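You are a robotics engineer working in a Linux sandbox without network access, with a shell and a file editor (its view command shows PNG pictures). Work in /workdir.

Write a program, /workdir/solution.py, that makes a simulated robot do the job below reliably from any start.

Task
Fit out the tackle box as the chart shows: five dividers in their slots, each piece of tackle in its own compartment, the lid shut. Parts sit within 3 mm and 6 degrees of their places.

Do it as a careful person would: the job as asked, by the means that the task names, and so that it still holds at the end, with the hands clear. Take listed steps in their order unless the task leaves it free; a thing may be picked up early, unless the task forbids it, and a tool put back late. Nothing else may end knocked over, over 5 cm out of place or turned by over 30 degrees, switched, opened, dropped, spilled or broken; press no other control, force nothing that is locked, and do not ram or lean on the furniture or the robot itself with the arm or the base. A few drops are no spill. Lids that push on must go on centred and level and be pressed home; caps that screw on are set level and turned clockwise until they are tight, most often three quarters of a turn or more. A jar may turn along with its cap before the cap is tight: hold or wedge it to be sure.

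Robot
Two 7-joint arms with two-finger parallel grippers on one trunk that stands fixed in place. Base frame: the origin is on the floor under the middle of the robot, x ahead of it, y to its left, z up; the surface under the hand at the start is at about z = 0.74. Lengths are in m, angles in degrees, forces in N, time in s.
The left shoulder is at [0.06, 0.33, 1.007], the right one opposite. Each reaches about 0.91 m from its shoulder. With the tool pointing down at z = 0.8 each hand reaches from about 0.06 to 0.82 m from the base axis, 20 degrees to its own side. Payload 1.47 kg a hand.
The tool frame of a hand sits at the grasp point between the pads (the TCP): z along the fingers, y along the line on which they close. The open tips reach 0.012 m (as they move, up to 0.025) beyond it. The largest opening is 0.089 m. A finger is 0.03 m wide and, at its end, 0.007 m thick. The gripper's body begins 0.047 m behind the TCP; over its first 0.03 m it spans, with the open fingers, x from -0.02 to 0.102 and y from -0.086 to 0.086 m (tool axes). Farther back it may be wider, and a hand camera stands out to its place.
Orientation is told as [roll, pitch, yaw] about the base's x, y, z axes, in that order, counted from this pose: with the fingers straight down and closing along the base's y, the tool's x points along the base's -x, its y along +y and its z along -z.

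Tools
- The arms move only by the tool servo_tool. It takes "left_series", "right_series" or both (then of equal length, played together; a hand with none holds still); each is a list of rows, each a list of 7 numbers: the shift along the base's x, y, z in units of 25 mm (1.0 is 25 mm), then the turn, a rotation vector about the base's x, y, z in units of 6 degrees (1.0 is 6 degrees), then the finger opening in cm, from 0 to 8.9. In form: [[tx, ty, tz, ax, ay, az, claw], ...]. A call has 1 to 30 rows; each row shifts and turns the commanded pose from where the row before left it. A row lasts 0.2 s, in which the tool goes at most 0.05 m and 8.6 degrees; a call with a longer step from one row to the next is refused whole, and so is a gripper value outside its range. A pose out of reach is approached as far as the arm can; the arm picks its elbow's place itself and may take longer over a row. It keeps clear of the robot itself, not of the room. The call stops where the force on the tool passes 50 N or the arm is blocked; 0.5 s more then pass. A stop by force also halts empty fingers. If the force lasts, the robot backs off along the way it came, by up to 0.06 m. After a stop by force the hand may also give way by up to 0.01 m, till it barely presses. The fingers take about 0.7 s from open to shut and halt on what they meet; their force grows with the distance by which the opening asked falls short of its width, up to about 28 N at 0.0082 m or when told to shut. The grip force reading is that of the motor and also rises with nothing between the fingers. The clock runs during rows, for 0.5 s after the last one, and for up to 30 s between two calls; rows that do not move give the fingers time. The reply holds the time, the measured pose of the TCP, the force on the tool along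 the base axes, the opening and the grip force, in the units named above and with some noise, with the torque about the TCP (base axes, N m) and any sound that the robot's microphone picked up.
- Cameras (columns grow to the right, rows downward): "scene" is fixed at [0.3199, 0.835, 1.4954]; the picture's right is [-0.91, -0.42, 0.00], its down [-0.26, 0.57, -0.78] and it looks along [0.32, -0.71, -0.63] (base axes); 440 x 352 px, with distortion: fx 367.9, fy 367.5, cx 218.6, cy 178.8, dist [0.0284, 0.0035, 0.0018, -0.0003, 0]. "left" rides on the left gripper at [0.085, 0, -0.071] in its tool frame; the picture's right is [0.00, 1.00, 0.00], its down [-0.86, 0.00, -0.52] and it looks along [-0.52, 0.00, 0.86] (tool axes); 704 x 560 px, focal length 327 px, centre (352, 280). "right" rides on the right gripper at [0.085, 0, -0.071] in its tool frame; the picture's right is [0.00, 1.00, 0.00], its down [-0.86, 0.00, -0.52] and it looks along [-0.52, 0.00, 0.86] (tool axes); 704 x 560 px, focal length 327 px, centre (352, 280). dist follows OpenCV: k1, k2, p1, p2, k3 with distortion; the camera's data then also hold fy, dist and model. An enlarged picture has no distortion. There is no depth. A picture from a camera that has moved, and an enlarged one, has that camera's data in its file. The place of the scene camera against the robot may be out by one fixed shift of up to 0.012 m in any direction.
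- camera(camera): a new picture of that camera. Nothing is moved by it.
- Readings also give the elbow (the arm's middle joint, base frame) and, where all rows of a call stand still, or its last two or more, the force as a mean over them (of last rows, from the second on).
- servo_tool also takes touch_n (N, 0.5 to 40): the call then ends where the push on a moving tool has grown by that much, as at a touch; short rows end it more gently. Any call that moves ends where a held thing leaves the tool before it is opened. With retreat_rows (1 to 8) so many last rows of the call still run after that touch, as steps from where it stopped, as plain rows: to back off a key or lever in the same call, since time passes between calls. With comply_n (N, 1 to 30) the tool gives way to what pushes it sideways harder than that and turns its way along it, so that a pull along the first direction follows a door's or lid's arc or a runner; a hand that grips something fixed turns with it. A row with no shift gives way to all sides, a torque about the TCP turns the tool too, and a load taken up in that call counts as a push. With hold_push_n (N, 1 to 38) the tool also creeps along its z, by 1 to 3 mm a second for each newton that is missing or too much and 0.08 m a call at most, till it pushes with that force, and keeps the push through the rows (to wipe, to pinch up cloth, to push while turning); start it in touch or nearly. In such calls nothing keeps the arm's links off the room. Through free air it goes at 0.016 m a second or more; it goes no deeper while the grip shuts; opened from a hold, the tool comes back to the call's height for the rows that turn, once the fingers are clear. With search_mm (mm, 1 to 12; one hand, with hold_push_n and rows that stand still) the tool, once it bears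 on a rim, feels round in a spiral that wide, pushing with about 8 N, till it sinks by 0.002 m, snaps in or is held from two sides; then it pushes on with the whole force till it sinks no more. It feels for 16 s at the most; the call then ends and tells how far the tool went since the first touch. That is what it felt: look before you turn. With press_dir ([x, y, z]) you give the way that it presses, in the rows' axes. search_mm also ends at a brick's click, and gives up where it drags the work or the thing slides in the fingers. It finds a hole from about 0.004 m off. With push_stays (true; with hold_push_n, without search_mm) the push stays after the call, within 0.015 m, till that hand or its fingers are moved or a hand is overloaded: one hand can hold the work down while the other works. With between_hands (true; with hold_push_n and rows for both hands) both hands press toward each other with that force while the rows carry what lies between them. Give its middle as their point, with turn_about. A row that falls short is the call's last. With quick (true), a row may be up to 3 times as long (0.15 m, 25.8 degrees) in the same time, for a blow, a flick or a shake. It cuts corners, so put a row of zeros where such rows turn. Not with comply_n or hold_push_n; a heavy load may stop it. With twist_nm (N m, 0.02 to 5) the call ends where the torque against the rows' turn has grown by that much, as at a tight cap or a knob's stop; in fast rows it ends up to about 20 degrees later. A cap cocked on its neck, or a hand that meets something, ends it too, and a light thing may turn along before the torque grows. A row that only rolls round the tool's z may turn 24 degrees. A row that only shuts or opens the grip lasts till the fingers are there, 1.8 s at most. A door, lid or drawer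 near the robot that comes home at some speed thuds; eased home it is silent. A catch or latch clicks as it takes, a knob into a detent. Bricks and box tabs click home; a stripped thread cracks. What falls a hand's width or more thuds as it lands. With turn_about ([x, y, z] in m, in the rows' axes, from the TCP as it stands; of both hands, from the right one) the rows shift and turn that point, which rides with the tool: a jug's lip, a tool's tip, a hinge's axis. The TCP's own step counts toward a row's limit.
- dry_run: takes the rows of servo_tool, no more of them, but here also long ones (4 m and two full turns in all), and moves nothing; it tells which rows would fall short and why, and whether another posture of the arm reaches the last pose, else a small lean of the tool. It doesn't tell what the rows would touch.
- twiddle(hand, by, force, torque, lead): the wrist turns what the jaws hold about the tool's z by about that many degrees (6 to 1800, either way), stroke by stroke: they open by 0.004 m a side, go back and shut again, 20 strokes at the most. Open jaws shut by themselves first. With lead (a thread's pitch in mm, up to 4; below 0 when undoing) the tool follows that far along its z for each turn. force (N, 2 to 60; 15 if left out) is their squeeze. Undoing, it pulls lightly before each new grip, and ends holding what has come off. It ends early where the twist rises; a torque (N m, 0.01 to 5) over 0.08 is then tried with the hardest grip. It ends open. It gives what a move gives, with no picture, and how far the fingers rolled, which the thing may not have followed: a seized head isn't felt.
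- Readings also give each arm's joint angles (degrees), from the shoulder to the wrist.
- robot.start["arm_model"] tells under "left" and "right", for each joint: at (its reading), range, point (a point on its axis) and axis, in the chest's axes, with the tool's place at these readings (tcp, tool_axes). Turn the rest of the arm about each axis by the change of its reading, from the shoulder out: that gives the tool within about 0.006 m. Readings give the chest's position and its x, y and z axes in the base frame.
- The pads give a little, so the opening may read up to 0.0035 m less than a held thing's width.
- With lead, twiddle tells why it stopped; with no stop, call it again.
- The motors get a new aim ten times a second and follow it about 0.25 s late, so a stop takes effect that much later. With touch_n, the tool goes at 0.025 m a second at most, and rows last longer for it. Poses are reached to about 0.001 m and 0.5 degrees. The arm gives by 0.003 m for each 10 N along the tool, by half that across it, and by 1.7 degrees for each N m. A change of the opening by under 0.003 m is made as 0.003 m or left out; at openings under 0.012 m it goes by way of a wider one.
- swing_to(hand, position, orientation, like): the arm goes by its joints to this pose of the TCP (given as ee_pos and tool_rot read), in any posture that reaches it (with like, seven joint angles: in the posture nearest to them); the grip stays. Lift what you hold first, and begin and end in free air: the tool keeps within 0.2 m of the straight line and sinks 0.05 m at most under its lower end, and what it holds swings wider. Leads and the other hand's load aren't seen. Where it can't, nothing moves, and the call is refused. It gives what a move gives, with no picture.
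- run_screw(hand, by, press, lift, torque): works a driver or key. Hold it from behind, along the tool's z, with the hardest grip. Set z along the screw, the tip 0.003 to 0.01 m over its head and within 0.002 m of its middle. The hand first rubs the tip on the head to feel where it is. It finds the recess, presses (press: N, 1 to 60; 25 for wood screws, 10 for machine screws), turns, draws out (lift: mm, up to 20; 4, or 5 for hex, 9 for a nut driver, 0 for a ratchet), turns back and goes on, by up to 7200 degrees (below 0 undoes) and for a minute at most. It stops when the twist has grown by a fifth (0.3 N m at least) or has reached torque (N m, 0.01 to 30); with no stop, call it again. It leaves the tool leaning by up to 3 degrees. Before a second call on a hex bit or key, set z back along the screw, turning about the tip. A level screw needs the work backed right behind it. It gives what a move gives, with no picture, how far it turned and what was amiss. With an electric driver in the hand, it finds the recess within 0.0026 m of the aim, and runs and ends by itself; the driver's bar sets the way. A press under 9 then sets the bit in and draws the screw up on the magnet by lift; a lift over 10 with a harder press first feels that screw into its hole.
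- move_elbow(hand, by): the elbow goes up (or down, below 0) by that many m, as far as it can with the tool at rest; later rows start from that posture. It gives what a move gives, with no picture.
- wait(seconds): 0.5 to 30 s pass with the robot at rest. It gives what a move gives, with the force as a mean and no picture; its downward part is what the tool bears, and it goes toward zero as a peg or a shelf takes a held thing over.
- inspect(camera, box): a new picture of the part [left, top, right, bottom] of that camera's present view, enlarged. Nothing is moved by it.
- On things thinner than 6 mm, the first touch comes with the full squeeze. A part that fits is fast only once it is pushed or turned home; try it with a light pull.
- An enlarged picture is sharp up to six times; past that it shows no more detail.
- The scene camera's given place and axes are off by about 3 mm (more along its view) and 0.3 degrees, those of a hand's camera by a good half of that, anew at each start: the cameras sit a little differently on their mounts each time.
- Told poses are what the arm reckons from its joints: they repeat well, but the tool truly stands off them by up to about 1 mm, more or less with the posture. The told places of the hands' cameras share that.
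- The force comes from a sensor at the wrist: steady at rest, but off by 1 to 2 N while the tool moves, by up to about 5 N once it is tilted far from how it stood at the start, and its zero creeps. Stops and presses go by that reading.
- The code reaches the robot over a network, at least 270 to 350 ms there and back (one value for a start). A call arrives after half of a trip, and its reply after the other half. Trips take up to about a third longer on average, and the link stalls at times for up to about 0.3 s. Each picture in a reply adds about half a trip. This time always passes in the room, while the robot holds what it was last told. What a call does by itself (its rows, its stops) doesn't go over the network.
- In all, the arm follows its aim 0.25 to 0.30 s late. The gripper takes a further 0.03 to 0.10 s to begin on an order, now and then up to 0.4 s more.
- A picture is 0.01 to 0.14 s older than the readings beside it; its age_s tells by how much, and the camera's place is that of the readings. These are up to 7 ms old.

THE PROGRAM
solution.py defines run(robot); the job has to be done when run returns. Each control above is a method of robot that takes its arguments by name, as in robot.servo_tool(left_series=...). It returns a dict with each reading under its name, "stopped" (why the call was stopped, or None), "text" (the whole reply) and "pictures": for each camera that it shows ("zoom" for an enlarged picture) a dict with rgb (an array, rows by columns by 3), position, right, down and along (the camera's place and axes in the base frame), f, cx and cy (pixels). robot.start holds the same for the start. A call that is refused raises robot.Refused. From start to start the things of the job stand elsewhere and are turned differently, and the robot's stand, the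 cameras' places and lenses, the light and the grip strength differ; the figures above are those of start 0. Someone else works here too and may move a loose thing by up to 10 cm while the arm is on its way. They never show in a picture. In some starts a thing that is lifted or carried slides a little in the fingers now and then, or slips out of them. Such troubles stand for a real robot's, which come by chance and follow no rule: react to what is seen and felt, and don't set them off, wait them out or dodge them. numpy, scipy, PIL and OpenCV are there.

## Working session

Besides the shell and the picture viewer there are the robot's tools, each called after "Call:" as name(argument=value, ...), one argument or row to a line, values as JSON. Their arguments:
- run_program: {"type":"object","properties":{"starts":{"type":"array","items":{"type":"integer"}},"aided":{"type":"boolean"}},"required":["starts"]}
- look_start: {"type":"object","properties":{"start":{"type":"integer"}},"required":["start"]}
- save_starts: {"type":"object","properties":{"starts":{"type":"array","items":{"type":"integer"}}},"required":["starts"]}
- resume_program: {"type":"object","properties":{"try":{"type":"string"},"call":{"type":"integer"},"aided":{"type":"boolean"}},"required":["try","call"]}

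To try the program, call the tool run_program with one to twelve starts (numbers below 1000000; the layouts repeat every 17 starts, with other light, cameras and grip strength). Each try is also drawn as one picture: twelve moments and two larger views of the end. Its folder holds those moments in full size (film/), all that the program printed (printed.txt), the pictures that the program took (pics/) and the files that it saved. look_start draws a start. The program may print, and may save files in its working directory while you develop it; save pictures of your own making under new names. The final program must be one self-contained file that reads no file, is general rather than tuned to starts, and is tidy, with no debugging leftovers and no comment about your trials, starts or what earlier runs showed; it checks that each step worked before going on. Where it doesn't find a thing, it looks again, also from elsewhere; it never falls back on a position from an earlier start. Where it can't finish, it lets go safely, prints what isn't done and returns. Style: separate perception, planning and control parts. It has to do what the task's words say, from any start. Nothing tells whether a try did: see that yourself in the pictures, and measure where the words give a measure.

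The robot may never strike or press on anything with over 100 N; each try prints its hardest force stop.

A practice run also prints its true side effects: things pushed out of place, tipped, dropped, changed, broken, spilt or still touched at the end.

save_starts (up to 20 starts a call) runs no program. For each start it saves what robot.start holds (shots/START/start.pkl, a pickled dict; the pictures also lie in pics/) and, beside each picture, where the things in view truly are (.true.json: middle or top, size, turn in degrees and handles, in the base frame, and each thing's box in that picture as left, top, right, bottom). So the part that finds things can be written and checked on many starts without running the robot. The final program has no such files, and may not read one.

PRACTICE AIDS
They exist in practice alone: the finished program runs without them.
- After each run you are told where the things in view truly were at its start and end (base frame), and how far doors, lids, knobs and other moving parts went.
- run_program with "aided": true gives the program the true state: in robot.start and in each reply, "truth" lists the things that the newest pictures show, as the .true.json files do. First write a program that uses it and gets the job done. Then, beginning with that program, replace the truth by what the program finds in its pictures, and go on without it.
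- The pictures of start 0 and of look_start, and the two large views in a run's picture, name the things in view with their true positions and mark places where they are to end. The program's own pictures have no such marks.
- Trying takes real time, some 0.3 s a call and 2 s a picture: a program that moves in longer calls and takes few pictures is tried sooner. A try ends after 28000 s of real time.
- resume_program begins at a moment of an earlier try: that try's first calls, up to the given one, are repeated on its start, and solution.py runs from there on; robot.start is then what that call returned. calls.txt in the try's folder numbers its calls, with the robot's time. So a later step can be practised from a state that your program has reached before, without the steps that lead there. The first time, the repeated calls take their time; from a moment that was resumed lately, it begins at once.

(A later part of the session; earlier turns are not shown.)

```bash
cd /workdir; cat src/j_plan.py src/k_scene.py
```

```text
# ======================================================================================================================
# Planning
# ======================================================================================================================

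@dataclass(frozen=True, eq=False)
class Reach:
    """What one arm can reach, from its model."""
    shoulder: np.ndarray
    length: float
    wrist_back: float
    wrist_aside: float
    sign: int

    @staticmethod
    def of(readings, side):
        model = readings["arm_model"][side]
        points = np.array(model["point"])
        wrist = Pose(np.array(model["tcp"]), np.array(model["tool_axes"]).T).local(points[5])
        length = np.linalg.norm(points[3] - points[1]) + np.linalg.norm(points[5] - points[3])
        return Reach(points[1] + readings["chest position"], length, -wrist[2], np.hypot(*wrist[:2]),
                     1 if side == "left" else -1)

    def spare(self, tool):
        """How much farther the arm could stretch at that pose."""
        shoulder = tool.local(self.shoulder)
        return self.length - np.hypot(shoulder[2] + self.wrist_back, np.hypot(*shoulder[:2]) - self.wrist_aside)

    def middle_yaw(self, tool):
        """The yaw at which the last joint is in the middle of its range of nearly one turn."""
        return heading(tool.p - self.wrist_back * tool.R[:, 2] - self.shoulder) + 180 * self.sign

    def within(self, tool, spare=0.02):
        """The pose, drawn toward the shoulder until the arm has that much to spare."""
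        toward = unit((self.shoulder - tool.p) * [1, 1, 0])
        poses = (tool.shifted(toward * way) for way in np.arange(0, 0.4, 0.01))
        return next((pose for pose in poses if self.spare(pose) >= spare), tool)

    def strain(self, tool):
        """A cost for a pose that stretches the arm or winds up the wrist; infinite out of reach."""
        spare = self.spare(tool)
        if spare < 0.012:
            return np.inf
        spare_turn = 180 - abs(wrap(lean_and_yaw(tool.R)[1] - self.middle_yaw(tool)))
        return 150 * max(0.035 - spare, 0) + max(25 - spare_turn, 0) * (0.15 if spare > 0.08 else 0.4)

    def sweep(self, start, yaw, goals, step, turn_step=8.0):
        """Poses along straight moves through the goals, which turn the way round that the last joint allows."""
        poses = []
        for goal in goals:
            lean, (last_lean, last_yaw) = lean_and_yaw(start.R)[0], lean_and_yaw(goal.R)
            last_yaw, middle = yaw + wrap(last_yaw - yaw), self.middle_yaw(goal)
            if abs(last_yaw - middle) > 183 and (abs(last_yaw - yaw) > 20 or np.linalg.norm(goal.p - start.p) > 0.12):
                last_yaw = middle + wrap(last_yaw - middle)
            angle = np.hypot(np.linalg.norm(last_lean - lean), last_yaw - yaw) + 0.3 * np.linalg.norm(last_lean - lean)
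            count = int(np.ceil(max(np.linalg.norm(goal.p - start.p) / step, angle / turn_step, 1)))
            poses += [Pose(start.p + t * (goal.p - start.p),
                           turn(lean + t * (last_lean - lean)) @ spin(yaw + t * (last_yaw - yaw)) @ FINGERS_DOWN)
                      for t in np.arange(1, count + 1) / count]
            start, yaw = goal, last_yaw
        return poses


def lean_cost(rise):
    """A cost for a tool whose fingers point along a direction with that z."""
    return (np.degrees(np.arccos(np.clip(-rise, -1, 1))) / 12) ** 2


@lru_cache(maxsize=None)
def hand_points(fifths_of_mm):
    gap = fifths_of_mm / 5000
    return (np.concatenate([block.surface(0.004) for block in finger_blocks(gap)]),
            np.concatenate([block.surface(0.014) for block in body_blocks(gap)]))


def finger_points(tool, gap):
    return tool.apply(hand_points(round(gap * 5000))[0])


def body_points(tool, gap):
    return tool.apply(hand_points(round(gap * 5000))[1])


def distances(points, obstacles, enough):
    """The least distance of the points from each obstacle that may be nearer than enough; below 0 inside it."""
    middle = (points.min(0) + points.max(0)) / 2
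    radius = np.linalg.norm(points - middle, axis=1).max()
    return (float(obstacle.distance(points).min()) for obstacle in obstacles
            if obstacle.distance(middle) - radius < enough)


def clearance(points, obstacles, enough=0.03):
    return min([enough, *distances(points, obstacles, enough)])


def is_clear(points, obstacles, margin):
    return all(distance >= margin for distance in distances(points, obstacles, margin))


def hand_clearance(tool, gap, obstacles, enough=0.03):
    return clearance(body_points(tool, gap), obstacles, clearance(finger_points(tool, gap), obstacles, enough))


def nearby(obstacles, point, radius):
    """The obstacles within a radius of a point, nearest first."""
    return sorted((obstacle for obstacle in obstacles if obstacle.distance(point) < radius),
                  key=lambda obstacle: obstacle.distance(point))


@dataclass
class Scene:
    """What is known of the table at present. It is stale once something is found to have been moved."""
    box: Pose = None
    lid: float = LID_OPEN
    chart: Chart = None
    board: Pose = None
    rack: Pose = None
    things: list = field(default_factory=list)
    seated: set = field(default_factory=set)
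    bare: dict = field(default_factory=dict)
    stale: bool = False

    def move_box(self, box):
        """Takes a new pose of the box; what lies in it goes along."""
        box = box.at_height(RIM_Z)
        for thing in self.things:
            if self.is_over_box(thing.pose.p):
                thing.pose = box @ self.box.inverse() @ thing.pose
        self.box = box

    def things_of(self, kind):
        return [thing for thing in self.things if thing.kind is kind]

    def is_over_box(self, point, margin=0.0):
        return (np.abs(self.box.local(point)[:2]) < BOX_HALF + margin).all()

    def is_seated(self, thing):
        return thing.kind is DIVIDER and any(thing.pose.apart(divider_seat(self.box, *slot))[0] < 0.012
                                             for slot in self.seated)

    def is_packed(self, kind):
        return any(thing.match > 0 and lies_in(thing, self.box, self.chart.compartments[kind])
                   for thing in self.things_of(kind))

    def levels(self, thing):
        """The heights on which a thing may lie where it is."""
        return (FLOOR_Z, RIM_Z) if self.is_over_box(thing.pose.p) else (TABLE_Z, BOARD_Z)

    def room(self, points):
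        """How far round each of the points the table is bare."""
        cells = ((points[:, :2] - WORK_AREA[0]) / PLAN_CELL).T
        return np.max([np.zeros(len(points))]
                      + [ndimage.map_coordinates(plan, cells, order=0) for plan in self.bare.values()], 0)

    def screens(self, thing=None):
        """What may hide a thing from a camera."""
        if self.box is None:
            return []
        blocks = wall_blocks(self.box) + lid_blocks(self.box, self.lid) + ([self.chart.block] if self.chart else [])
        blocks += [Block(divider_seat(self.box, *slot), DIVIDER.half) for slot in self.seated]
        if thing is not None:
            blocks += [Block(other.pose, DIVIDER.half) for other in self.things_of(DIVIDER) if other is not thing]
            blocks += nearby(rack_blocks(self.rack)[1:], thing.pose.p, 0.04) if self.rack else []
        return blocks

    def obstacles(self, apart_from=None):
        return ([TABLE] + self.screens() + ([floor_block(self.box), *rib_blocks(self.box)] if self.box else [])
                + (board_blocks(self.board) if self.board else []) + (rack_blocks(self.rack) if self.rack else [])
                + [thing for thing in self.things if thing is not apart_from])


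def lies_in(thing, box, cell):
    """Whether a thing lies down in a compartment."""
    points = box.local(thing.pose.apply(thing.kind.points)) - cell.middle
    return (np.abs(points[:, :2]) < cell.half + 0.005).all() and points[:, 2].max() < -0.001


def lies_neatly(thing, box, cell):
    """Whether a thing lies, as far as a sighting can tell, in the middle of a compartment as the chart shows it."""
    kind, pose = thing.kind, box.inverse() @ thing.pose
    if kind.form == "long":
        angle = abs(wrap(pose.yaw - 90 * cell.head))
    else:
        angle = angle_between(pose.R[:, 2] * (np.sign(pose.R[2, 2]) if kind is SPOOL else 1), UP)
    return np.linalg.norm((pose.p - cell.middle)[:2]) < 0.0045 and angle < 7


# ---- Ways and viewpoints ---------------------------------------------------------------------------------------------

def plan_route(reach, start, yaw, goal, gap, obstacles, load):
    """Poses to pass through to a goal, with the hand and its load clear of the obstacles; None if there are none."""
    def room(pose):
        free = hand_clearance(pose, gap, obstacles, 0.02)
        return free if load is None else clearance(load.points(pose), obstacles, free)

    def routes():
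        yield [goal]
        for drawn_in, height in product((0.02, 0.1, 0.2), (0.8, 0.85, 0.9, 0.98)):
            height = max(height, min(start.p[2], goal.p[2]))
            yield [*(reach.within(pose.at_height(max(pose.p[2], height)), drawn_in) for pose in (start, goal)), goal]

    if room(goal) < 0:
        return None
    wanted, best = min(room(start), room(goal)) - 0.003, (0.0, None)
    for route in routes():
        least = np.inf
        for pose in reach.sweep(start, yaw, route, 0.02, 12.0):
            least = min(least, room(pose), 0.02 + reach.spare(pose))
            if least < min(best[0], wanted):
                break
        if least >= wanted:
            return route
        if least > best[0]:
            best = (least, route)
    return best[1]


def camera_pose(position, target, above=8.0):
    """The tool pose that has its camera at a position, looking over a target so that the fingers don't hide it."""
    sight = np.asarray(target) - position
    pitch = angle_between(CAMERA.R[:, 2], UP) - angle_between(sight, -UP) - above
    return Pose(np.array(position, float), tool_pose(position, heading(sight), pitch).R) @ Pose(-CAMERA.p)


def close_view(reach, point, yaw, obstacles):
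    """The cost and the tool pose of the best view of a point from near by, with a yaw near the given one; or None."""
    options = []
    for offset, pitch, roll in product((-15, 0, 15), (0, -15, 15, -30), (0, -15, 15)):
        tool = tool_pose(point, yaw + offset, pitch, roll) @ Pose(np.array([0, 0, -0.1]))
        options.append((reach.strain(tool) + lean_cost(tool.R[2, 2]) + abs(offset) / 10, tool))
    for cost, tool in sorted(options, key=lambda option: option[0]):
        camera = (tool @ CAMERA).p
        if (cost < np.inf and hand_clearance(tool, WIDE_OPEN, obstacles) > 0.02
                and all(block.entry(camera, point - camera) > 0.8 for block in obstacles if isinstance(block, Block))):
            return cost, tool
    return None


def watch_posts(box, sign, bearings):
    """Tool poses at one side of the box, from which the camera sees what is held over it."""
    return [camera_pose(box.apply(spin(-sign * bearing) @ [-0.35, 0, 0.15]), box.p) for bearing in bearings]


# ---- Taking hold and letting go --------------------------------------------------------------------------------------

@dataclass(frozen=True, eq=False)
class Load:
    """A thing between the fingers: its pose in the tool frame and the opening that it leaves them."""
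    kind: Kind
    pose: Pose
    width: float

    @property
    def opening(self):
        """An opening that just frees it."""
        return self.width + (0.008 if self.kind is DIVIDER else 0.0022)

    def slid(self, pose, width):
        """The load at another pose between the fingers, which keep it in their middle."""
        return Load(self.kind, pose.shifted([0, self.pose.p[1] - pose.p[1], 0]), width)

    def points(self, tool):
        return (tool @ self.pose).apply(self.kind.rough_skin)


@dataclass(frozen=True, eq=False)
class Grasp:
    """A tool pose round a thing, the load that it makes, and the opening to come with."""
    tool: Pose
    load: Load
    opening: float

    @property
    def way_in(self):
        return most_downward(self.tool.R[:, 1])


@dataclass(frozen=True, eq=False)
class Rest:
    """A pose in which a thing may be left, from which heights it may be let go, and how far along x it may be off."""
    pose: Pose
    cost: float
    drops: tuple
    leeway: float = 0.0


@dataclass(frozen=True, eq=False)
class Release:
    """Where to let go of a thing for a rest; it is then above that rest by the drop and beside it by the shift."""
    rest: Rest
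    tool: Pose
    drop: float
    shift: np.ndarray


COST_LIMIT = 52.0
GENTLE_DROP = 0.012
TURNING_HOLDS = (Hold(0.0055), Hold(0.0055, 0.009, 0, 1), Hold(0.0055, -0.009, 0, 1))
PAD = grid(np.linspace(-PAD_HALF, PAD_HALF, 61), [0.0], np.linspace(-0.012, 0, 13))


def most_downward(closing):
    return unit(closing * closing[2] - UP)


def closing_lines(thing):
    """The directions along which the fingers may close on a thing, each with the pose to go by and the holds."""
    kind, pose = thing.kind, thing.pose
    if kind.form == "plate":
        by_edges = tuple(Hold(0.0013, place, 0, 2) for place in (-0.01, 0.01, 0.0))
        lines = [(pose.R[:, 1], kind.holds)] if abs(pose.R[2, 1]) < 0.8 else []
        lines += [(line, by_edges) for line in pose.R.T[::2] if abs(line[2]) < 0.55 and abs(pose.R[2, 1]) > 0.3]
        return [(sign * line, pose, holds) for line, holds in lines for sign in (-1, 1)]
    axis = pose.R[:, 0 if kind.form == "long" else 2]
    upright = abs(axis[2]) > 0.7
    level = unit(cross(axis, [0, 1, 0] if upright else UP))
    lines = [turn(axis * angle) @ level for angle in range(0, 360, 15 if upright else 10)]
    if kind.form == "long":
        return [(line, pose, kind.holds) for line in lines if abs(line[2]) < 0.55]
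    stands = axis[2] > 0.7 or (upright and kind is SPOOL)
    return [(line, Pose(pose.p, np.column_stack([cross(line, axis), line, axis])),
             kind.holds if stands else TURNING_HOLDS) for line in lines if abs(line[2]) < 0.55]


def tips_at(pose, axes, hold):
    """The tool's axes at the middle between the finger tips, placed for a hold on a thing."""
    line, pad = axes[:, 1], PAD @ axes.T
    along, down = min(pose.R.T, key=lambda axis: abs(axis[2]) + 5 * abs(axis @ line)), most_downward(line)
    depth = pad @ down
    chord = (pad @ along)[depth > depth.max() - (0.006 if hold.side else 0.003)]
    edge = np.interp(hold.side, (-1, 1), (chord.max(), chord.min()))
    return Pose(pose.p + (hold.place - edge) * along + (hold.bite - depth.max()) * down, axes)


def grasp_at(kind, pose, tips, hold, obstacles):
    """The cost of the best grasp with the finger tips about as given, and that grasp; None where there's no room."""
    skin, down = tips.local(pose.apply(kind.skin)), most_downward(tips.R[:, 1])
    between = skin[(np.abs(skin[:, 0]) <= PAD_HALF) & (skin[:, 2] <= 0), 1]
    if len(between) < 4:
        return None
    width, thin = np.ptp(between), kind is DIVIDER and hold not in kind.holds
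    asides = (0,) if hold.side or thin else (0, -0.004, 0.004, -0.008, 0.008)
    shorts = (0, 0.0015, 0.003) if hold.bite > 0.005 and kind is not SINKER else (0,)
    options = [(abs(aside) * 300 + short * 1500 + cost, aside, short, play) for aside, short, (play, cost)
               in product(asides, shorts, ((0.018, 0), (0.012, 2), (0.007, 5), (0.0045, 9)))]
    near, margin = nearby(obstacles, tips.p, 0.07), 0.0001 if thin else 0.0012
    for cost, aside, short, play in sorted(options):
        tool = tips.shifted(tips.R @ [aside, 0, -tip_reach(width)] - short * down)
        if all(is_clear(finger_points(tool.shifted(-back * down), gap), near, margin)
               for back, gap in ((0, width), (0, width + 1.15 * play), (0.015, width + 1.15 * play))):
            room = min(clearance(body_points(tool.shifted(-back * down), gap), obstacles, 0.015)
                       for back, gap in ((0, width + play), (0.065, max(width + play, 0.05))))
            grasp = Grasp(tool, Load(kind, tool.inverse() @ pose, width), width + play)
            return (cost + 300 * (0.015 - room), grasp) if room > 0.005 else None
    return None


def release_at(reach, load, rest, obstacles):
    """The cost of letting go as near to a rest as the hand has room for, and that release; None where it has none."""
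    lowest = rest.pose @ load.pose.inverse()
    if reach.strain(lowest.raised(0.04)) == np.inf:
        return None
    near, options = nearby(obstacles, lowest.p, 0.06), []

    # The sinker leaves the fingers no room in a lane; they open against the walls.
    margins = ((load.width, 0.0004),) if load.kind is SINKER else ((load.width, 0.001), (load.opening, 0.0005))

    def fits(tool):
        return (all(is_clear(finger_points(tool.raised(up), gap), near, margin)
                    for up, (gap, margin) in product((0, 0.008, 0.016), margins))
                and is_clear(body_points(tool, load.opening), obstacles, 0.004))

    for slide in (0, 0.0015, -0.0015, 0.003, -0.003, 0.0038, 0.005, -0.005, 0.007):
        shift, cost = slide * unit(rest.pose.R[:, 0] * [1, 1, 0] + 1e-9), (slide / 0.002) ** 2
        if abs(slide) > rest.leeway or any(cost >= option[0] for option in options):
            continue
        if fits(lowest.shifted(shift).raised(rest.drops[1])):
            drop = next(drop for drop in (*np.arange(*rest.drops, 0.0015), rest.drops[1])
                        if fits(lowest.shifted(shift).raised(drop)))
            options.append((cost + (drop / 0.004) ** 2, Release(rest, lowest.shifted(shift).raised(drop), drop, shift)))
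    if not options:
        return None
    cost, release = min(options, key=lambda option: option[0])
    room = clearance(body_points(release.tool, load.opening), obstacles, 0.01)
    cost += reach.strain(release.tool.raised(0.03)) + 300 * (0.01 - room)
    return (cost, release) if cost < np.inf else None


def in_order(options, work_out, patience=25):
    """Yields (cost, result), cheap ones first; work_out gives an option's further cost and its result, or None."""
    ready = []
    for number, (cost, *option) in enumerate(sorted(options, key=lambda option: option[0])):
        while ready and (ready[0][0] <= cost or len(ready) >= patience):
            yield heapq.heappop(ready)[::2]
        worked = work_out(*option) if cost < COST_LIMIT else None
        if worked:
            heapq.heappush(ready, (cost + worked[0], number, worked[1]))
    yield from (entry[::2] for entry in sorted(ready))


def plan_releases(reach, load, rests, obstacles):
    """The ways, best first, to leave a load in one of the rests."""
    return in_order([(rest.cost + lean_cost(rest.pose.R[2] @ load.pose.R[2]), rest) for rest in rests],
                    lambda rest: release_at(reach, load, rest, obstacles))


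def approaches(reach, thing):
    """The ways to come at a thing: each one's cost, the thing's pose to go by, the finger tips' pose and the hold."""
    pitches = (0, -8, 8, -16, 16, -24, 24, -34, 34, -45, 45, -52, 52)
    for (line, pose, holds), pitch in product(closing_lines(thing), pitches):
        along = turn(line * pitch) @ most_downward(line)
        for hold in holds:
            tips = tips_at(pose, np.column_stack([cross(line, along), line, along]), hold)
            cost = reach.strain(tips.shifted(0.03 * UP - 0.025 * along)) + lean_cost(along[2]) + 18 * line[2] ** 2
            if cost < COST_LIMIT:
                yield cost + hold.cost, pose, tips, hold


def plan_grasps(reach, thing, obstacles):
    """The easy grasps of a thing, best first, wherever it is to go."""
    options = sorted(approaches(reach, thing), key=lambda option: option[0])[:24]
    return in_order(options, lambda *approach: grasp_at(thing.kind, *approach, obstacles))


def plan_transfers(reach, thing, rests, obstacles):
    """The pairs of a grasp and a release, best first, that bring a thing to one of the rests."""
    near, options = nearby(obstacles, thing.pose.p, 0.3), []
    ups, rest_costs = np.reshape([rest.pose.R[2] for rest in rests], (-1, 3)), [rest.cost for rest in rests]
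    for cost, pose, tips, hold in approaches(reach, thing):
        costs = cost + lean_cost(ups @ pose.R.T @ tips.R[:, 2]) + rest_costs
        options += [(costs[index], (pose, tips, hold), rests[index]) for index in np.flatnonzero(costs < COST_LIMIT)]

    @lru_cache(maxsize=None)
    def grasp_for(approach):
        return grasp_at(thing.kind, *approach, near)

    def work_out(approach, rest):
        grasp = grasp_for(approach)
        release = grasp and release_at(reach, grasp[1].load, rest, obstacles)
        return release and (grasp[0] + release[0], (grasp[1], release[1]))

    return in_order(options, work_out)


def compartment_rests(box, cell, kind, rough=False):
    """The ways to lie in a compartment as the chart shows it; if rough, any way up and let go from the rim's height."""
    if kind.form == "long":
        turns = [(0.15 * abs(roll) + (pitch / 4) ** 2,
                  spin(90 * cell.head) @ turn([0, kind.pitch + pitch, 0]) @ turn([roll, 0, 0]))
                 for roll, pitch in product((0, -7, 7, -18, 18) if rough else (0, -7, 7), (0, -7, 7))]
    else:
        sides = (0, 180) if kind is SPOOL else range(0, 360, 90) if rough else (0,)
        turns = [(3 * (roll != pitch), spin(yaw) @ turn([roll, pitch, 0]) @ turn([0, side, 0]))
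                 for yaw, side in product(range(0, 360, 90), sides)
                 for roll, pitch in ((0, 0), (7, 0), (-7, 0), (0, 7), (0, -7))]
    leeway = cell.half[1] - kind.half[0] - 0.0015 if kind.form == "long" else 0.0
    drops = (0.0095 if kind is SINKER else 0.0, 0.034 if rough else GENTLE_DROP)
    return [Rest(kind.resting(box @ Pose(cell.middle, axes), FLOOR_Z + 0.0005), cost, drops, leeway)
            for cost, axes in turns]


def slot_rests(box, lane, slot):
    return [Rest(divider_seat(box, lane, slot) @ Pose(R=turn([over, 0, 0]) @ spin(yaw)), 0.0, (0.0, GENTLE_DROP))
            for over, yaw in product((0, 180), (0, 180))]


def table_turns(scene, kind, start, righting):
    """The costs and the orientations, in the box's axes, of the ways in which a thing may be set on the table.

    One move turns a thing over by a quarter at most. When righting, it has to end upright or more so than it starts.
    """
    if kind.form == "long":
        head = 90 * scene.chart.compartments[kind].head
        return [(abs(yaw) / 20 + (pitch / 6) ** 2 + abs(roll) / 6,
                 spin(head + yaw) @ turn([0, kind.pitch + pitch, 0]) @ turn([roll, 0, 0]))
                for yaw, pitch, roll in product((0, -45, 45, -90, 90, 180), (0, -12, 12), (0, -12, 12))]
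    tilts = [turn([0, side, 0]) @ spin(90 * (kind is DIVIDER)) for side in range(0, 360, 90)]
    upright = abs if kind in (SPOOL, DIVIDER) else float
    return [(abs(wrap(yaw, 180)) / (45 if abs(tilt[2, 2]) < 0.5 else 180) + 2 * (1 - upright(tilt[2, 2])),
             spin(yaw) @ tilt) for tilt, yaw in product(tilts, range(0, 360, 30))
            if not righting or upright(tilt[2, 2]) > min(upright(start.R[2, 2]) + 0.5, 0.9)]


def table_rests(scene, kind, start, apart_from=None, righting=False):
    """Rests on bare parts of the table, preferably in front of the box, where both hands can get at a thing."""
    obstacles, ideal = scene.obstacles(apart_from)[1:], scene.box.apply([-BOX_HALF[0] - 0.045, 0, -BOX_HEIGHT])
    spots = np.pad(grid(*(np.arange(low, high, 0.01) for low, high in WORK_AREA.T)), ((0, 0), (0, 1)))
    spots = spots[scene.room(spots) > 0.03] + TABLE_Z * UP
    costs = (np.linalg.norm(spots - ideal, axis=1) + 0.4 * np.linalg.norm(spots - start.p, axis=1)
             - 2 * np.minimum(scene.room(spots), 0.055))
    chosen = []
    for spot in spots[np.argsort(costs)]:
        if (len(chosen) < 4 and all(np.linalg.norm(spot - other) > 0.07 for other in chosen)
                and is_clear(spot + UP * np.array([[0.005], [0.06], [0.12]]), obstacles, 0.04)):
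            chosen.append(spot)
    rests = [Rest(kind.resting(Pose(spot, scene.box.R @ axes), TABLE_Z), cost + 1.5 * number,
                  (0.0, 0.0 if kind is DIVIDER and abs(axes[2, 1]) < 0.5 else 0.006))
             for (number, spot), (cost, axes) in product(enumerate(chosen), table_turns(scene, kind, start, righting))]
    return [rest for rest in rests for points in [rest.pose.apply(kind.rough_skin)]
            if scene.room(points).min() > 0.015 and is_clear(points, obstacles, 0.02)]
```

```bash
cd /workdir; cat src/l_moves.py src/m_control.py src/p_handle.py
```

```text
def is_alike(tool, other):
    shift, angle = tool.apart(other)
    return shift < 0.012 and angle < 12


def hover_pose(tool, load, height):
    """The tool pose raised until both its fingers and its load are that high over the rim."""
    lowest = min(load.points(tool)[:, 2].min(), finger_points(tool, load.width)[:, 2].min())
    return tool.raised(max(RIM_Z + height - lowest, 0.002))


def straight_entry(release, load):
    """Tool poses that lower a piece of tackle. Once the fingers are inside, they give up the margin at their side."""
    length = np.linalg.norm(release.shift)
    back = release.shift * min(length, 0.0012) / max(length, 1e-6)
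    return [hover_pose(release.tool, load, 0.004), release.tool.raised(0.004), release.tool.shifted(-back)]


def tilted_entry(seated, load, box):
    """Tool poses that lead a divider into its slot.

    It fits its lane too closely to go straight in. One corner dips in first, well clear of the front wall, and is
    brought up against that wall; then the divider is turned upright and goes down.
    """
    divider, back, hinge = seated @ load.pose, box.R[:, 0], box.R[:, 1]
    corner = divider.p - DIVIDER.half[0] * back - DIVIDER.half[2] * UP

    def pose(inward, height, tilt):
        return seated.turned_about(corner, -tilt * hinge).shifted(inward * back + (box.p[2] + height - corner[2]) * UP)

    stages = [pose(0.0018, 0.005, 8), pose(0.0018, -0.003, 8), pose(-0.0009, -0.0035, 8), pose(-0.0012, -0.004, 0),
              pose(-0.0005, -0.009, 0)]
    return [stage for stage in stages for _ in range(2)] + [seated.shifted(-0.0005 * back)]


def shove_ways(reach, thing, scene):
    """The costs, headings and lengths of the shoves after which a thing could be gripped."""
    kind, near = thing.kind, nearby(scene.obstacles(thing), thing.pose.p, 0.3)
    points = thing.pose.apply(kind.rough_skin)
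    upper = points[points[:, 2] > points[:, 2].min() + 0.002]
    ways = thing.pose.yaw + np.array([90, -90, 60, -60, 120, -120, 0, 180]) if kind.form == "long" else range(0, 360, 30)
    for number, way in enumerate(ways):
        along, margin = spin(way)[:, 0], min(clearance(upper, near), 0) - 0.0005
        for length in (0.012, 0.025, 0.04):
            moved = Sighting(kind, thing.pose.shifted(along * length))
            if not (all(is_clear(upper + along * part, near, margin) for part in np.arange(0.004, length, 0.004))
                    and (scene.is_over_box(thing.pose.p) or scene.room(moved.pose.p + [0.03 * along])[0] > 0.005)):
                break
            ease = next(plan_grasps(reach, moved, near), None)
            if ease:
                yield ease[0] + 100 * length + (number // 2 if kind.form == "long" else 0), way, length


def plan_shoves(reach, thing, scene):
    """Pairs of poses, best first, between which the shut fingers push a thing to where it can be gripped."""
    near, heights = nearby(scene.obstacles(thing), thing.pose.p, 0.3), thing.pose.apply(thing.kind.points)[:, 2]
    low, top, options = heights.min(), heights.max(), []
    for cost, way, length in shove_ways(reach, thing, scene):
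        for yaw, pitch, roll in product(range(0, 360, 90), *[(0, -15, 15, -30, 30)] * 2):
            tool = tool_pose(thing.pose.p + 0.025 * UP, way + yaw, pitch, roll)
            options.append((cost + reach.strain(tool) + lean_cost(tool.R[2, 2]), tool, spin(way)[:, 0], length))

    def work_out(tool, along, length):
        for height in np.arange(low + min(0.003, (top - low) / 4), top - min(0.0025, (top - low) / 2), 0.0015):
            lowered = tool.raised(height - finger_points(tool, 0.0)[:, 2].min())
            front = finger_points(lowered, 0.0)
            front = front[front[:, 2] < top]
            front = front[front @ along > (front @ along).max() - 0.002].mean(0)
            starts = (lowered.shifted((thing.pose.p - front) * [1, 1, 0] - back * along)
                      for back in np.arange(0, 0.1, 0.001))
            start = next(pose for pose in starts if is_clear(finger_points(pose, 0.0), [thing], 0.002))
            path = [start.raised(0.03)] + [start.shifted(along * part) for part in np.linspace(0, length + 0.003, 5)]
            if all(is_clear(finger_points(pose, 0.0), near, 0.0005) and is_clear(body_points(pose, 0.0), near, 0.006)
                   for pose in path):
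                return 300 * (height - low), (start, path[-1])
        return None

    return (result for _, result in in_order(options, work_out))


def fork_pose(box, angle, lean, side_lean, yaw, gap, offset):
    """The tool pose with the lid's tab between the fingers, offset from their middle toward the far finger.

    The fingers close across the hinge. They lean forward, toward the box, and sideways about their closing line.
    """
    axes = box.R @ turn([0, -lean, 0]) @ turn([side_lean, 0, 0]) @ spin(yaw) @ FINGERS_DOWN
    far, forward = box.R @ turn([0, -lean, 0]) @ [1, 0, 0], box.R @ turn([0, -lean, 0]) @ -UP
    tips = np.array([[side * 0.015, 0, tip_reach(gap)] for side in (-1, 1)]) @ axes.T
    leading = tips[np.argmax(tips @ forward)] * min(abs(side_lean) / 20, 0.6) + tips.mean(0) * max(
        1 - abs(side_lean) / 20, 0.4)
    depth = np.interp(angle, (15, 60), (0.009, 0.013)) - ((tips - leading) @ forward).max()
    tab = lid_frame(box, angle).apply([-TAB_END, 0, 0.0015])
    return Pose(tab + depth * forward - offset * far - leading, axes)


def plan_lid_ways(reach, box, angle):
    """Costs and lists of (tool pose, opening) that lead the lid from an angle to shut.

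    The far finger draws the lid past the upright; from there on it rests on the near finger.
    """
    angles = [angle, *np.arange(angle, 12, -2.5), *np.arange(12, -2.5, -1.5)]
    for first, last, side, yaw in product((10, 20, 30, 40), (55, 42), (0, 15, 30), (-90, 90)):
        way = []
        for number, now in enumerate(angles):
            lean = np.interp(now, (10, 80, 110), (last, max(first - 10, 15), first))
            gap = np.interp(now, (88, 118), (0.018, 0.085 if first > 15 else 0.06))
            offset = np.interp(now, (66, 76), (-1, 1)) * (gap / 2 - 0.003) - (0.01 if number == 0 else 0)
            way.append((fork_pose(box, now, lean, -side * reach.sign, yaw, gap, offset), gap))
        if hand_clearance(*way[0], lid_blocks(box, angle)) > 0.003:
            strain = max(reach.strain(pose) for pose, _ in way[::5])
            if strain < np.inf:
                yield strain + first / 6 + side / 6 + (55 - last) / 6, way

# ======================================================================================================================
# Control
# ======================================================================================================================

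ROW_SHIFT, ROW_TURN, MAX_ROWS = 0.025, 6.0, 30


class Setback(Exception):
    """A step that didn't work out; the job goes on from what is seen next."""


class Lost(Setback):
    """A thing that was looked for everywhere."""


class Rig:
    """The robot with its latest readings and its two hands."""

    def __init__(self, robot):
        self.robot = robot
        self.readings = dict(robot.start)
        self.hands = self.left, self.right = Hand(self, "left"), Hand(self, "right")

    def call(self, control, **arguments):
        try:
            reply = getattr(self.robot, control)(**arguments)
        except self.robot.Refused as refusal:
            raise Setback(f"{control} was refused: {refusal}") from refusal
        if control != "dry_run":
            self.readings.update(reply)
        return reply


class Hand:
    """One arm with its gripper and camera."""

    def __init__(self, rig, side):
        self.rig, self.side = rig, side
        self.sign = 1 if side == "left" else -1
        self.reach = Reach.of(rig.readings, side)
        self.first_picture = rig.readings["pictures"].get(side) or self.picture()
        self.white = white_point(self.first_picture)
        self.mount_error = Pose()
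        self.asked_gap = WIDE_OPEN
        self.load = None

    def reading(self, name):
        return self.rig.readings[f"{self.side}_{name}"]

    @property
    def other(self):
        return self.rig.right if self is self.rig.left else self.rig.left

    @property
    def pose(self):
        angles = Rotation.from_euler("xyz", self.reading("tool_rot"), degrees=True)
        return Pose(np.array(self.reading("ee_pos"), float), angles.as_matrix() @ FINGERS_DOWN)

    @property
    def gap(self):
        return float(self.reading("finger_gap"))

    @property
    def blocks(self):
        return hand_blocks(self.pose, self.gap)

    @property
    def wound_yaw(self):
        """The tool's yaw, counted on through full turns as the last joint counts it."""
        expected = heading(self.pose.p - self.reading("elbow")) + self.sign * (180 + self.reading("joint angles")[6])
        return expected + wrap(lean_and_yaw(self.pose.R)[1] - expected)

    def picture(self):
        return self.rig.call("camera", camera=self.side)["pictures"][self.side]

    def look(self, at=None, zoom=1.0):
        """A new view; with a zoom, of the part of the picture round a point."""
        if at is None:
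            picture = self.picture()
        else:
            size = np.array(self.first_picture["rgb"].shape[1::-1])
            local = (self.pose @ CAMERA).local(at)
            middle = local[:2] / local[2] * self.first_picture["f"] + size / 2
            corner = np.clip(middle - size / zoom / 2, 0, size - size / zoom)
            box = [int(value) for value in (*corner, *(corner + size / zoom))]
            picture = self.rig.call("inspect", camera=self.side, box=box)["pictures"]["zoom"]
        return View(picture, self.side, self.mount_error, self.white, self.blocks + self.other.blocks)

    def rows(self, poses, gaps):
        return [[*map(float, (end.p - start.p) / ROW_SHIFT), *map(float, turn_vector(end.R @ start.R.T) / ROW_TURN),
                 100 * float(min(gap, WIDE_OPEN))] for start, end, gap in zip([self.pose, *poses], poses, gaps)]

    def play(self, poses, gaps, **options):
        """Goes through the poses, one a row; gives why it was stopped, or None."""
        for first in range(0, len(poses), MAX_ROWS):
            rows = self.rows(poses[first:first + MAX_ROWS], gaps[first:first + MAX_ROWS])
            self.asked_gap = rows[-1][-1] / 100
            reply = self.rig.call("servo_tool", **{f"{self.side}_series": rows}, **options)
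            if reply["stopped"] or self.pose.apart(poses[first + len(rows) - 1])[0] > 0.008:
                return reply["stopped"] or "the arm fell short"
        return None

    def move(self, *goals, gap=None, step=0.04, **options):
        poses = self.reach.sweep(self.pose, self.wound_yaw, goals, step, min(7.5, step * 400))
        return self.play(poses, [self.asked_gap if gap is None else gap] * len(poses), **options)

    def grip(self, gap):
        self.play([self.pose], [gap])

    def can_reach(self, *goals):
        poses = self.reach.sweep(self.pose, self.wound_yaw, goals, 0.3, 60.0)
        reply = self.rig.call("dry_run", **{f"{self.side}_series": self.rows(poses, [self.asked_gap] * len(poses))})
        return "fall short" not in reply["text"]

    def holds(self, width):
        """Whether the shut fingers have stopped on a thing of about that width."""
        return max(0.6 * width - 0.002, 0.0012) < self.gap < width + 0.006

    def check_load(self):
        if self.load is not None and not self.holds(self.load.width):
            raise Setback(f"the {self.load.kind.name} slipped out")


class Mover:
    """Takes the hands from place to place round what stands on the table."""

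    def __init__(self, rig, scene):
        self.rig, self.scene = rig, scene

    def route(self, hand, goal, gap):
        obstacles = self.scene.obstacles() + [block.grown(0.015) for block in hand.other.blocks]
        return plan_route(hand.reach, hand.pose, hand.wound_yaw, goal, max(gap, hand.gap), obstacles, hand.load)

    def travel(self, hand, goal, gap=None):
        gap = hand.asked_gap if gap is None else gap
        self.make_room(hand, goal)
        for _ in range(2):
            route = self.route(hand, goal, gap)
            stopped = hand.move(*route, gap=gap) if route else "it has no free way"
            hand.check_load()
            shift, angle = hand.pose.apart(goal)
            if shift < 0.004 and angle < 3:
                return
            if hand.other.load is None and not self.is_parked(hand.other):
                self.park(hand.other)
        raise Setback(f"the {hand.side} hand didn't arrive: {stopped}")

    def travel_to_any(self, hand, goals, gap):
        """Goes to the first of the goals that the arm can reach, and gives its number."""
        for number, goal in enumerate(goals):
            self.make_room(hand, goal)
            route = self.route(hand, goal, gap)
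            if route and hand.can_reach(*route):
                self.travel(hand, goal, gap)
                return number
        raise Setback(f"the {hand.side} hand can't get where it should")

    @staticmethod
    def is_in_the_way(other, hand, goal):
        """Whether the other hand, at a pose, would hinder a hand at its goal."""
        return (hand.sign * (other.p[1] - goal.p[1]) > -0.08
                or hand_clearance(goal, WIDE_OPEN, hand_blocks(other, WIDE_OPEN), 0.06) < 0.05)

    def make_room(self, hand, goal):
        if hand.other.load is None and self.is_in_the_way(hand.other.pose, hand, goal):
            self.park(hand.other)

    @staticmethod
    def home(hand):
        return tool_pose([0.36, 0.46 * hand.sign, 1.0], 40 * hand.sign)

    def is_parked(self, hand):
        return hand.pose.apart(self.home(hand))[0] < 0.02

    def park(self, hand):
        if not self.is_parked(hand):
            route = self.route(hand, self.home(hand), hand.asked_gap) or [hand.pose.raised(0.1), self.home(hand)]
            hand.move(*route)

    def post(self, hand, bearings):
        """Brings a hand to where its camera watches the box."""
        posts = watch_posts(self.scene.box, hand.sign, bearings)
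        if all(hand.pose.apart(post)[0] > 0.04 for post in posts):
            self.travel_to_any(hand, posts, WIDE_OPEN)

    def stand_by(self, hand, goal, bearings):
        """Has the other hand watch the box, or park if it would hinder this hand's way to a goal there."""
        posts = watch_posts(self.scene.box, hand.other.sign, bearings)
        if posts and not self.is_in_the_way(posts[0], hand, goal):
            self.post(hand.other, bearings)
        else:
            self.park(hand.other)


class Handler:
    """Picks things up, puts them down and works the lid."""

    def __init__(self, scout):
        self.scout, self.mover, self.rig, self.scene = scout, scout.mover, scout.rig, scout.scene
        self.failed = []

    def choose(self, thing, rests, bearings=()):
        """The best hand, grasp and release for bringing a thing to one of the rests, or None.

        Grasps like one that has failed are left out. With bearings, the other hand is sent to watch the box.
        """
        def plans(hand):
            unseen = all(view.side != hand.side for view in thing.views)
            for cost, (grasp, release) in plan_transfers(hand.reach, thing, rests, self.scene.obstacles(thing)):
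                yield cost + 4 * unseen, hand, grasp, release

        refused = []
        for _, hand, grasp, release in islice(heapq.merge(*map(plans, self.rig.hands), key=lambda plan: plan[0]), 300):
            if any(is_alike(grasp.tool, tool) for tool in self.failed + refused):
                continue
            self.mover.stand_by(hand, grasp.tool, bearings)
            if hand.can_reach(hand.reach.within(grasp.tool.raised(0.1)), grasp.tool, grasp.tool.raised(0.06),
                              release.tool.raised(0.05), release.tool):
                return hand, grasp, release
            refused.append(grasp.tool)
            if len(refused) > 15:
                break
        return None

    def pick(self, hand, thing, grasp):
        """Takes a thing and lifts it."""
        name, width = thing.kind.name, grasp.load.width
        self.mover.travel(hand, grasp.tool.shifted(-0.065 * grasp.way_in), max(grasp.opening, 0.05))
        planned = thing.pose
        if not self.scout.confirm(hand, thing):
            raise Setback(f"the {name} has moved")
        tool = thing.pose @ planned.inverse() @ grasp.tool
        hand.grip(grasp.opening)
        stopped = hand.move(tool.shifted(-0.03 * grasp.way_in), touch_n=12) or hand.move(tool, step=0.005, touch_n=6)
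        blocked = stopped and hand.pose.apart(tool)[0] > 0.003
        if not blocked:
            hand.grip(0.0)
        if blocked or not hand.holds(width):
            hand.grip(grasp.opening)
            hand.move(tool.shifted(-0.06 * grasp.way_in), step=0.02)
            thing.views = ()
            self.failed.append(grasp.tool)
            raise Setback(f"the fingers {'were blocked at' if blocked else 'missed'} the {name}")
        hand.load = grasp.load.slid(hand.pose.inverse() @ tool @ grasp.load.pose, hand.gap)
        self.scene.things.remove(thing)
        hand.move(hand.pose.shifted(-0.015 * grasp.way_in), hand.pose.shifted(-0.055 * grasp.way_in), step=0.012)
        hand.check_load()

    def best_release(self, hand, rests, like=None):
        """The best release of the load into one of the rests; with like, the tool is turned about as in that one."""
        load = hand.load
        rests = [rest for rest in rests if like is None or (rest.pose @ load.pose.inverse()).apart(like.tool)[1] < 45]
        for _, release in plan_releases(hand.reach, load, rests, self.scene.obstacles()):
            return release
        raise Setback(f"the {load.kind.name} can't be put down as it sits in the fingers")

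    def bring_to_box(self, hand, release):
        """Carries the load to over the front lane, and has the other hand check that the box is still there."""
        hover, box = hover_pose(release.tool, hand.load, 0.024), self.scene.box
        depth = box.local(hover.p)[0] - lane_x(0)
        if depth > 0.03 and not self.scene.is_over_box(hand.pose.p):
            self.mover.travel(hand, hover.shifted(-depth * box.R[:, 0]))
            self.scout.check_box(hand.other)

    def line_up(self, hand, rests_in, release):
        """Holds the load over its place in the box until measuring both no longer changes the release."""
        release = self.best_release(hand, rests_in(self.scene.box), release)
        for _ in range(4):
            hover = hover_pose(release.tool, hand.load, 0.014)
            self.mover.travel(hand, hover)
            measured = self.scout.in_hand(hand)
            hand.check_load()
            release = self.best_release(hand, rests_in(self.scene.box), release)
            shift, angle = hover_pose(release.tool, hand.load, 0.014).apart(hover)
            if shift < 0.005 and angle < 4 and (measured or hand.load.kind is not DIVIDER):
                return release
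        raise Setback(f"the {hand.load.kind.name} couldn't be lined up with its place")

    def put_in_box(self, hand, rests_in, release):
        """Lowers the load into its place in the box and lets go; where it catches, tries a little to either side."""
        self.bring_to_box(hand, release)
        for aside in (0, 0, 0.001, -0.001):
            release, load = self.line_up(hand, rests_in, release), hand.load
            way = (tilted_entry(release.tool, load, self.scene.box) if load.kind is DIVIDER
                   else straight_entry(release, load))
            hand.move(*(pose.shifted(aside * self.scene.box.R[:, 0]) for pose in way), step=0.005, touch_n=6)
            hand.check_load()
            short = hand.pose.p[2] - release.tool.p[2]
            if short < 0.003 or (load.kind is not DIVIDER and release.drop + short < GENTLE_DROP):
                self.let_go(hand, load.opening, release.drop + short)
                return
            hand.move(hand.pose.at_height(hover_pose(release.tool, load, 0.014).p[2]), step=0.01)
        raise Setback(f"the {hand.load.kind.name} didn't go in")

    def put_on_table(self, hand, rests):
        release = self.best_release(hand, rests)
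        self.mover.travel(hand, release.tool.raised(0.025))
        hand.move(release.tool.raised(-0.001 * (release.drop == 0)), step=0.005, touch_n=4)
        hand.check_load()
        self.let_go(hand, hand.load.width + 0.012, release.drop)

    def put_down_here(self, hand):
        """Lowers the load straight down until it touches, and lets go."""
        tool = hand.pose
        hand.move(tool.raised(TABLE_Z - hand.load.points(tool)[:, 2].min()), step=0.005, touch_n=4)
        self.let_go(hand, hand.load.opening, 0.0)

    def let_go(self, hand, opening, drop):
        """Opens the fingers and lifts them clear; the load is expected to come to rest that much lower."""
        kind = hand.load.kind
        self.scene.things.append(Sighting(kind, (hand.pose @ hand.load.pose).raised(-drop)))
        hand.load = None
        hand.grip(opening)
        if kind is SINKER and drop > 0.008:  # Its narrow top leaves the fingers room to come away from the walls.
            hand.grip(opening - 0.004)
        hand.move(hand.pose.raised(0.01), hand.pose.raised(0.055), step=0.012)

    def shove(self, hand, thing):
        """Pushes a thing that can't be gripped where it lies a little way into the open; tells whether it did."""
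        for start, end in islice(plan_shoves(hand.reach, thing, self.scene), 20):
            if any(is_alike(start, tool) for tool in self.failed):
                continue
            self.failed.append(start)
            self.mover.make_room(hand, start)
            if hand.can_reach(hand.reach.within(start.raised(0.1)), start, end):
                self.mover.travel(hand, start.raised(0.05), 0.0)
                thing.match, thing.views = 0.0, ()
                if not hand.move(start, step=0.005, touch_n=5) or hand.pose.apart(start)[0] < 0.002:
                    hand.move(end, step=0.005, touch_n=8)
                back = hand.pose.shifted(0.002 * unit(start.p - end.p))
                hand.move(back, back.raised(0.05), step=0.012)
                return True
        return False

    def shut_lid(self):
        """Takes the lid's tab between the open fingers, leads it over and eases it down."""
        scene = self.scene
        options = [(cost, hand, way) for hand in self.rig.hands
                   for cost, way in plan_lid_ways(hand.reach, scene.box, scene.lid)]
        for _, hand, way in sorted(options, key=lambda option: option[0])[:12]:
            entry = way[0][0] @ Pose(np.array([0, 0, -0.05]))
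            if hand.can_reach(hand.reach.within(entry.raised(0.03)), *(pose for pose, _ in way[::4]), way[-1][0]):
                break
        else:
            raise Setback("the lid is out of reach")
        self.mover.travel(hand, entry, way[0][1])
        before = scene.box
        self.scout.watch(hand)
        if scene.box.apart(before)[0] > 0.008:
            raise Setback("the box has moved")
        poses, gaps = [scene.box @ before.inverse() @ pose for pose, _ in way], [gap for _, gap in way]
        stopped = hand.move(poses[0], step=0.006, touch_n=4) or hand.play(poses[1:], gaps[1:], touch_n=10)
        if stopped:
            hand.grip(hand.gap + 0.01)
        hand.move(hand.pose @ Pose(np.array([0, 0, -0.05])), step=0.01)
```

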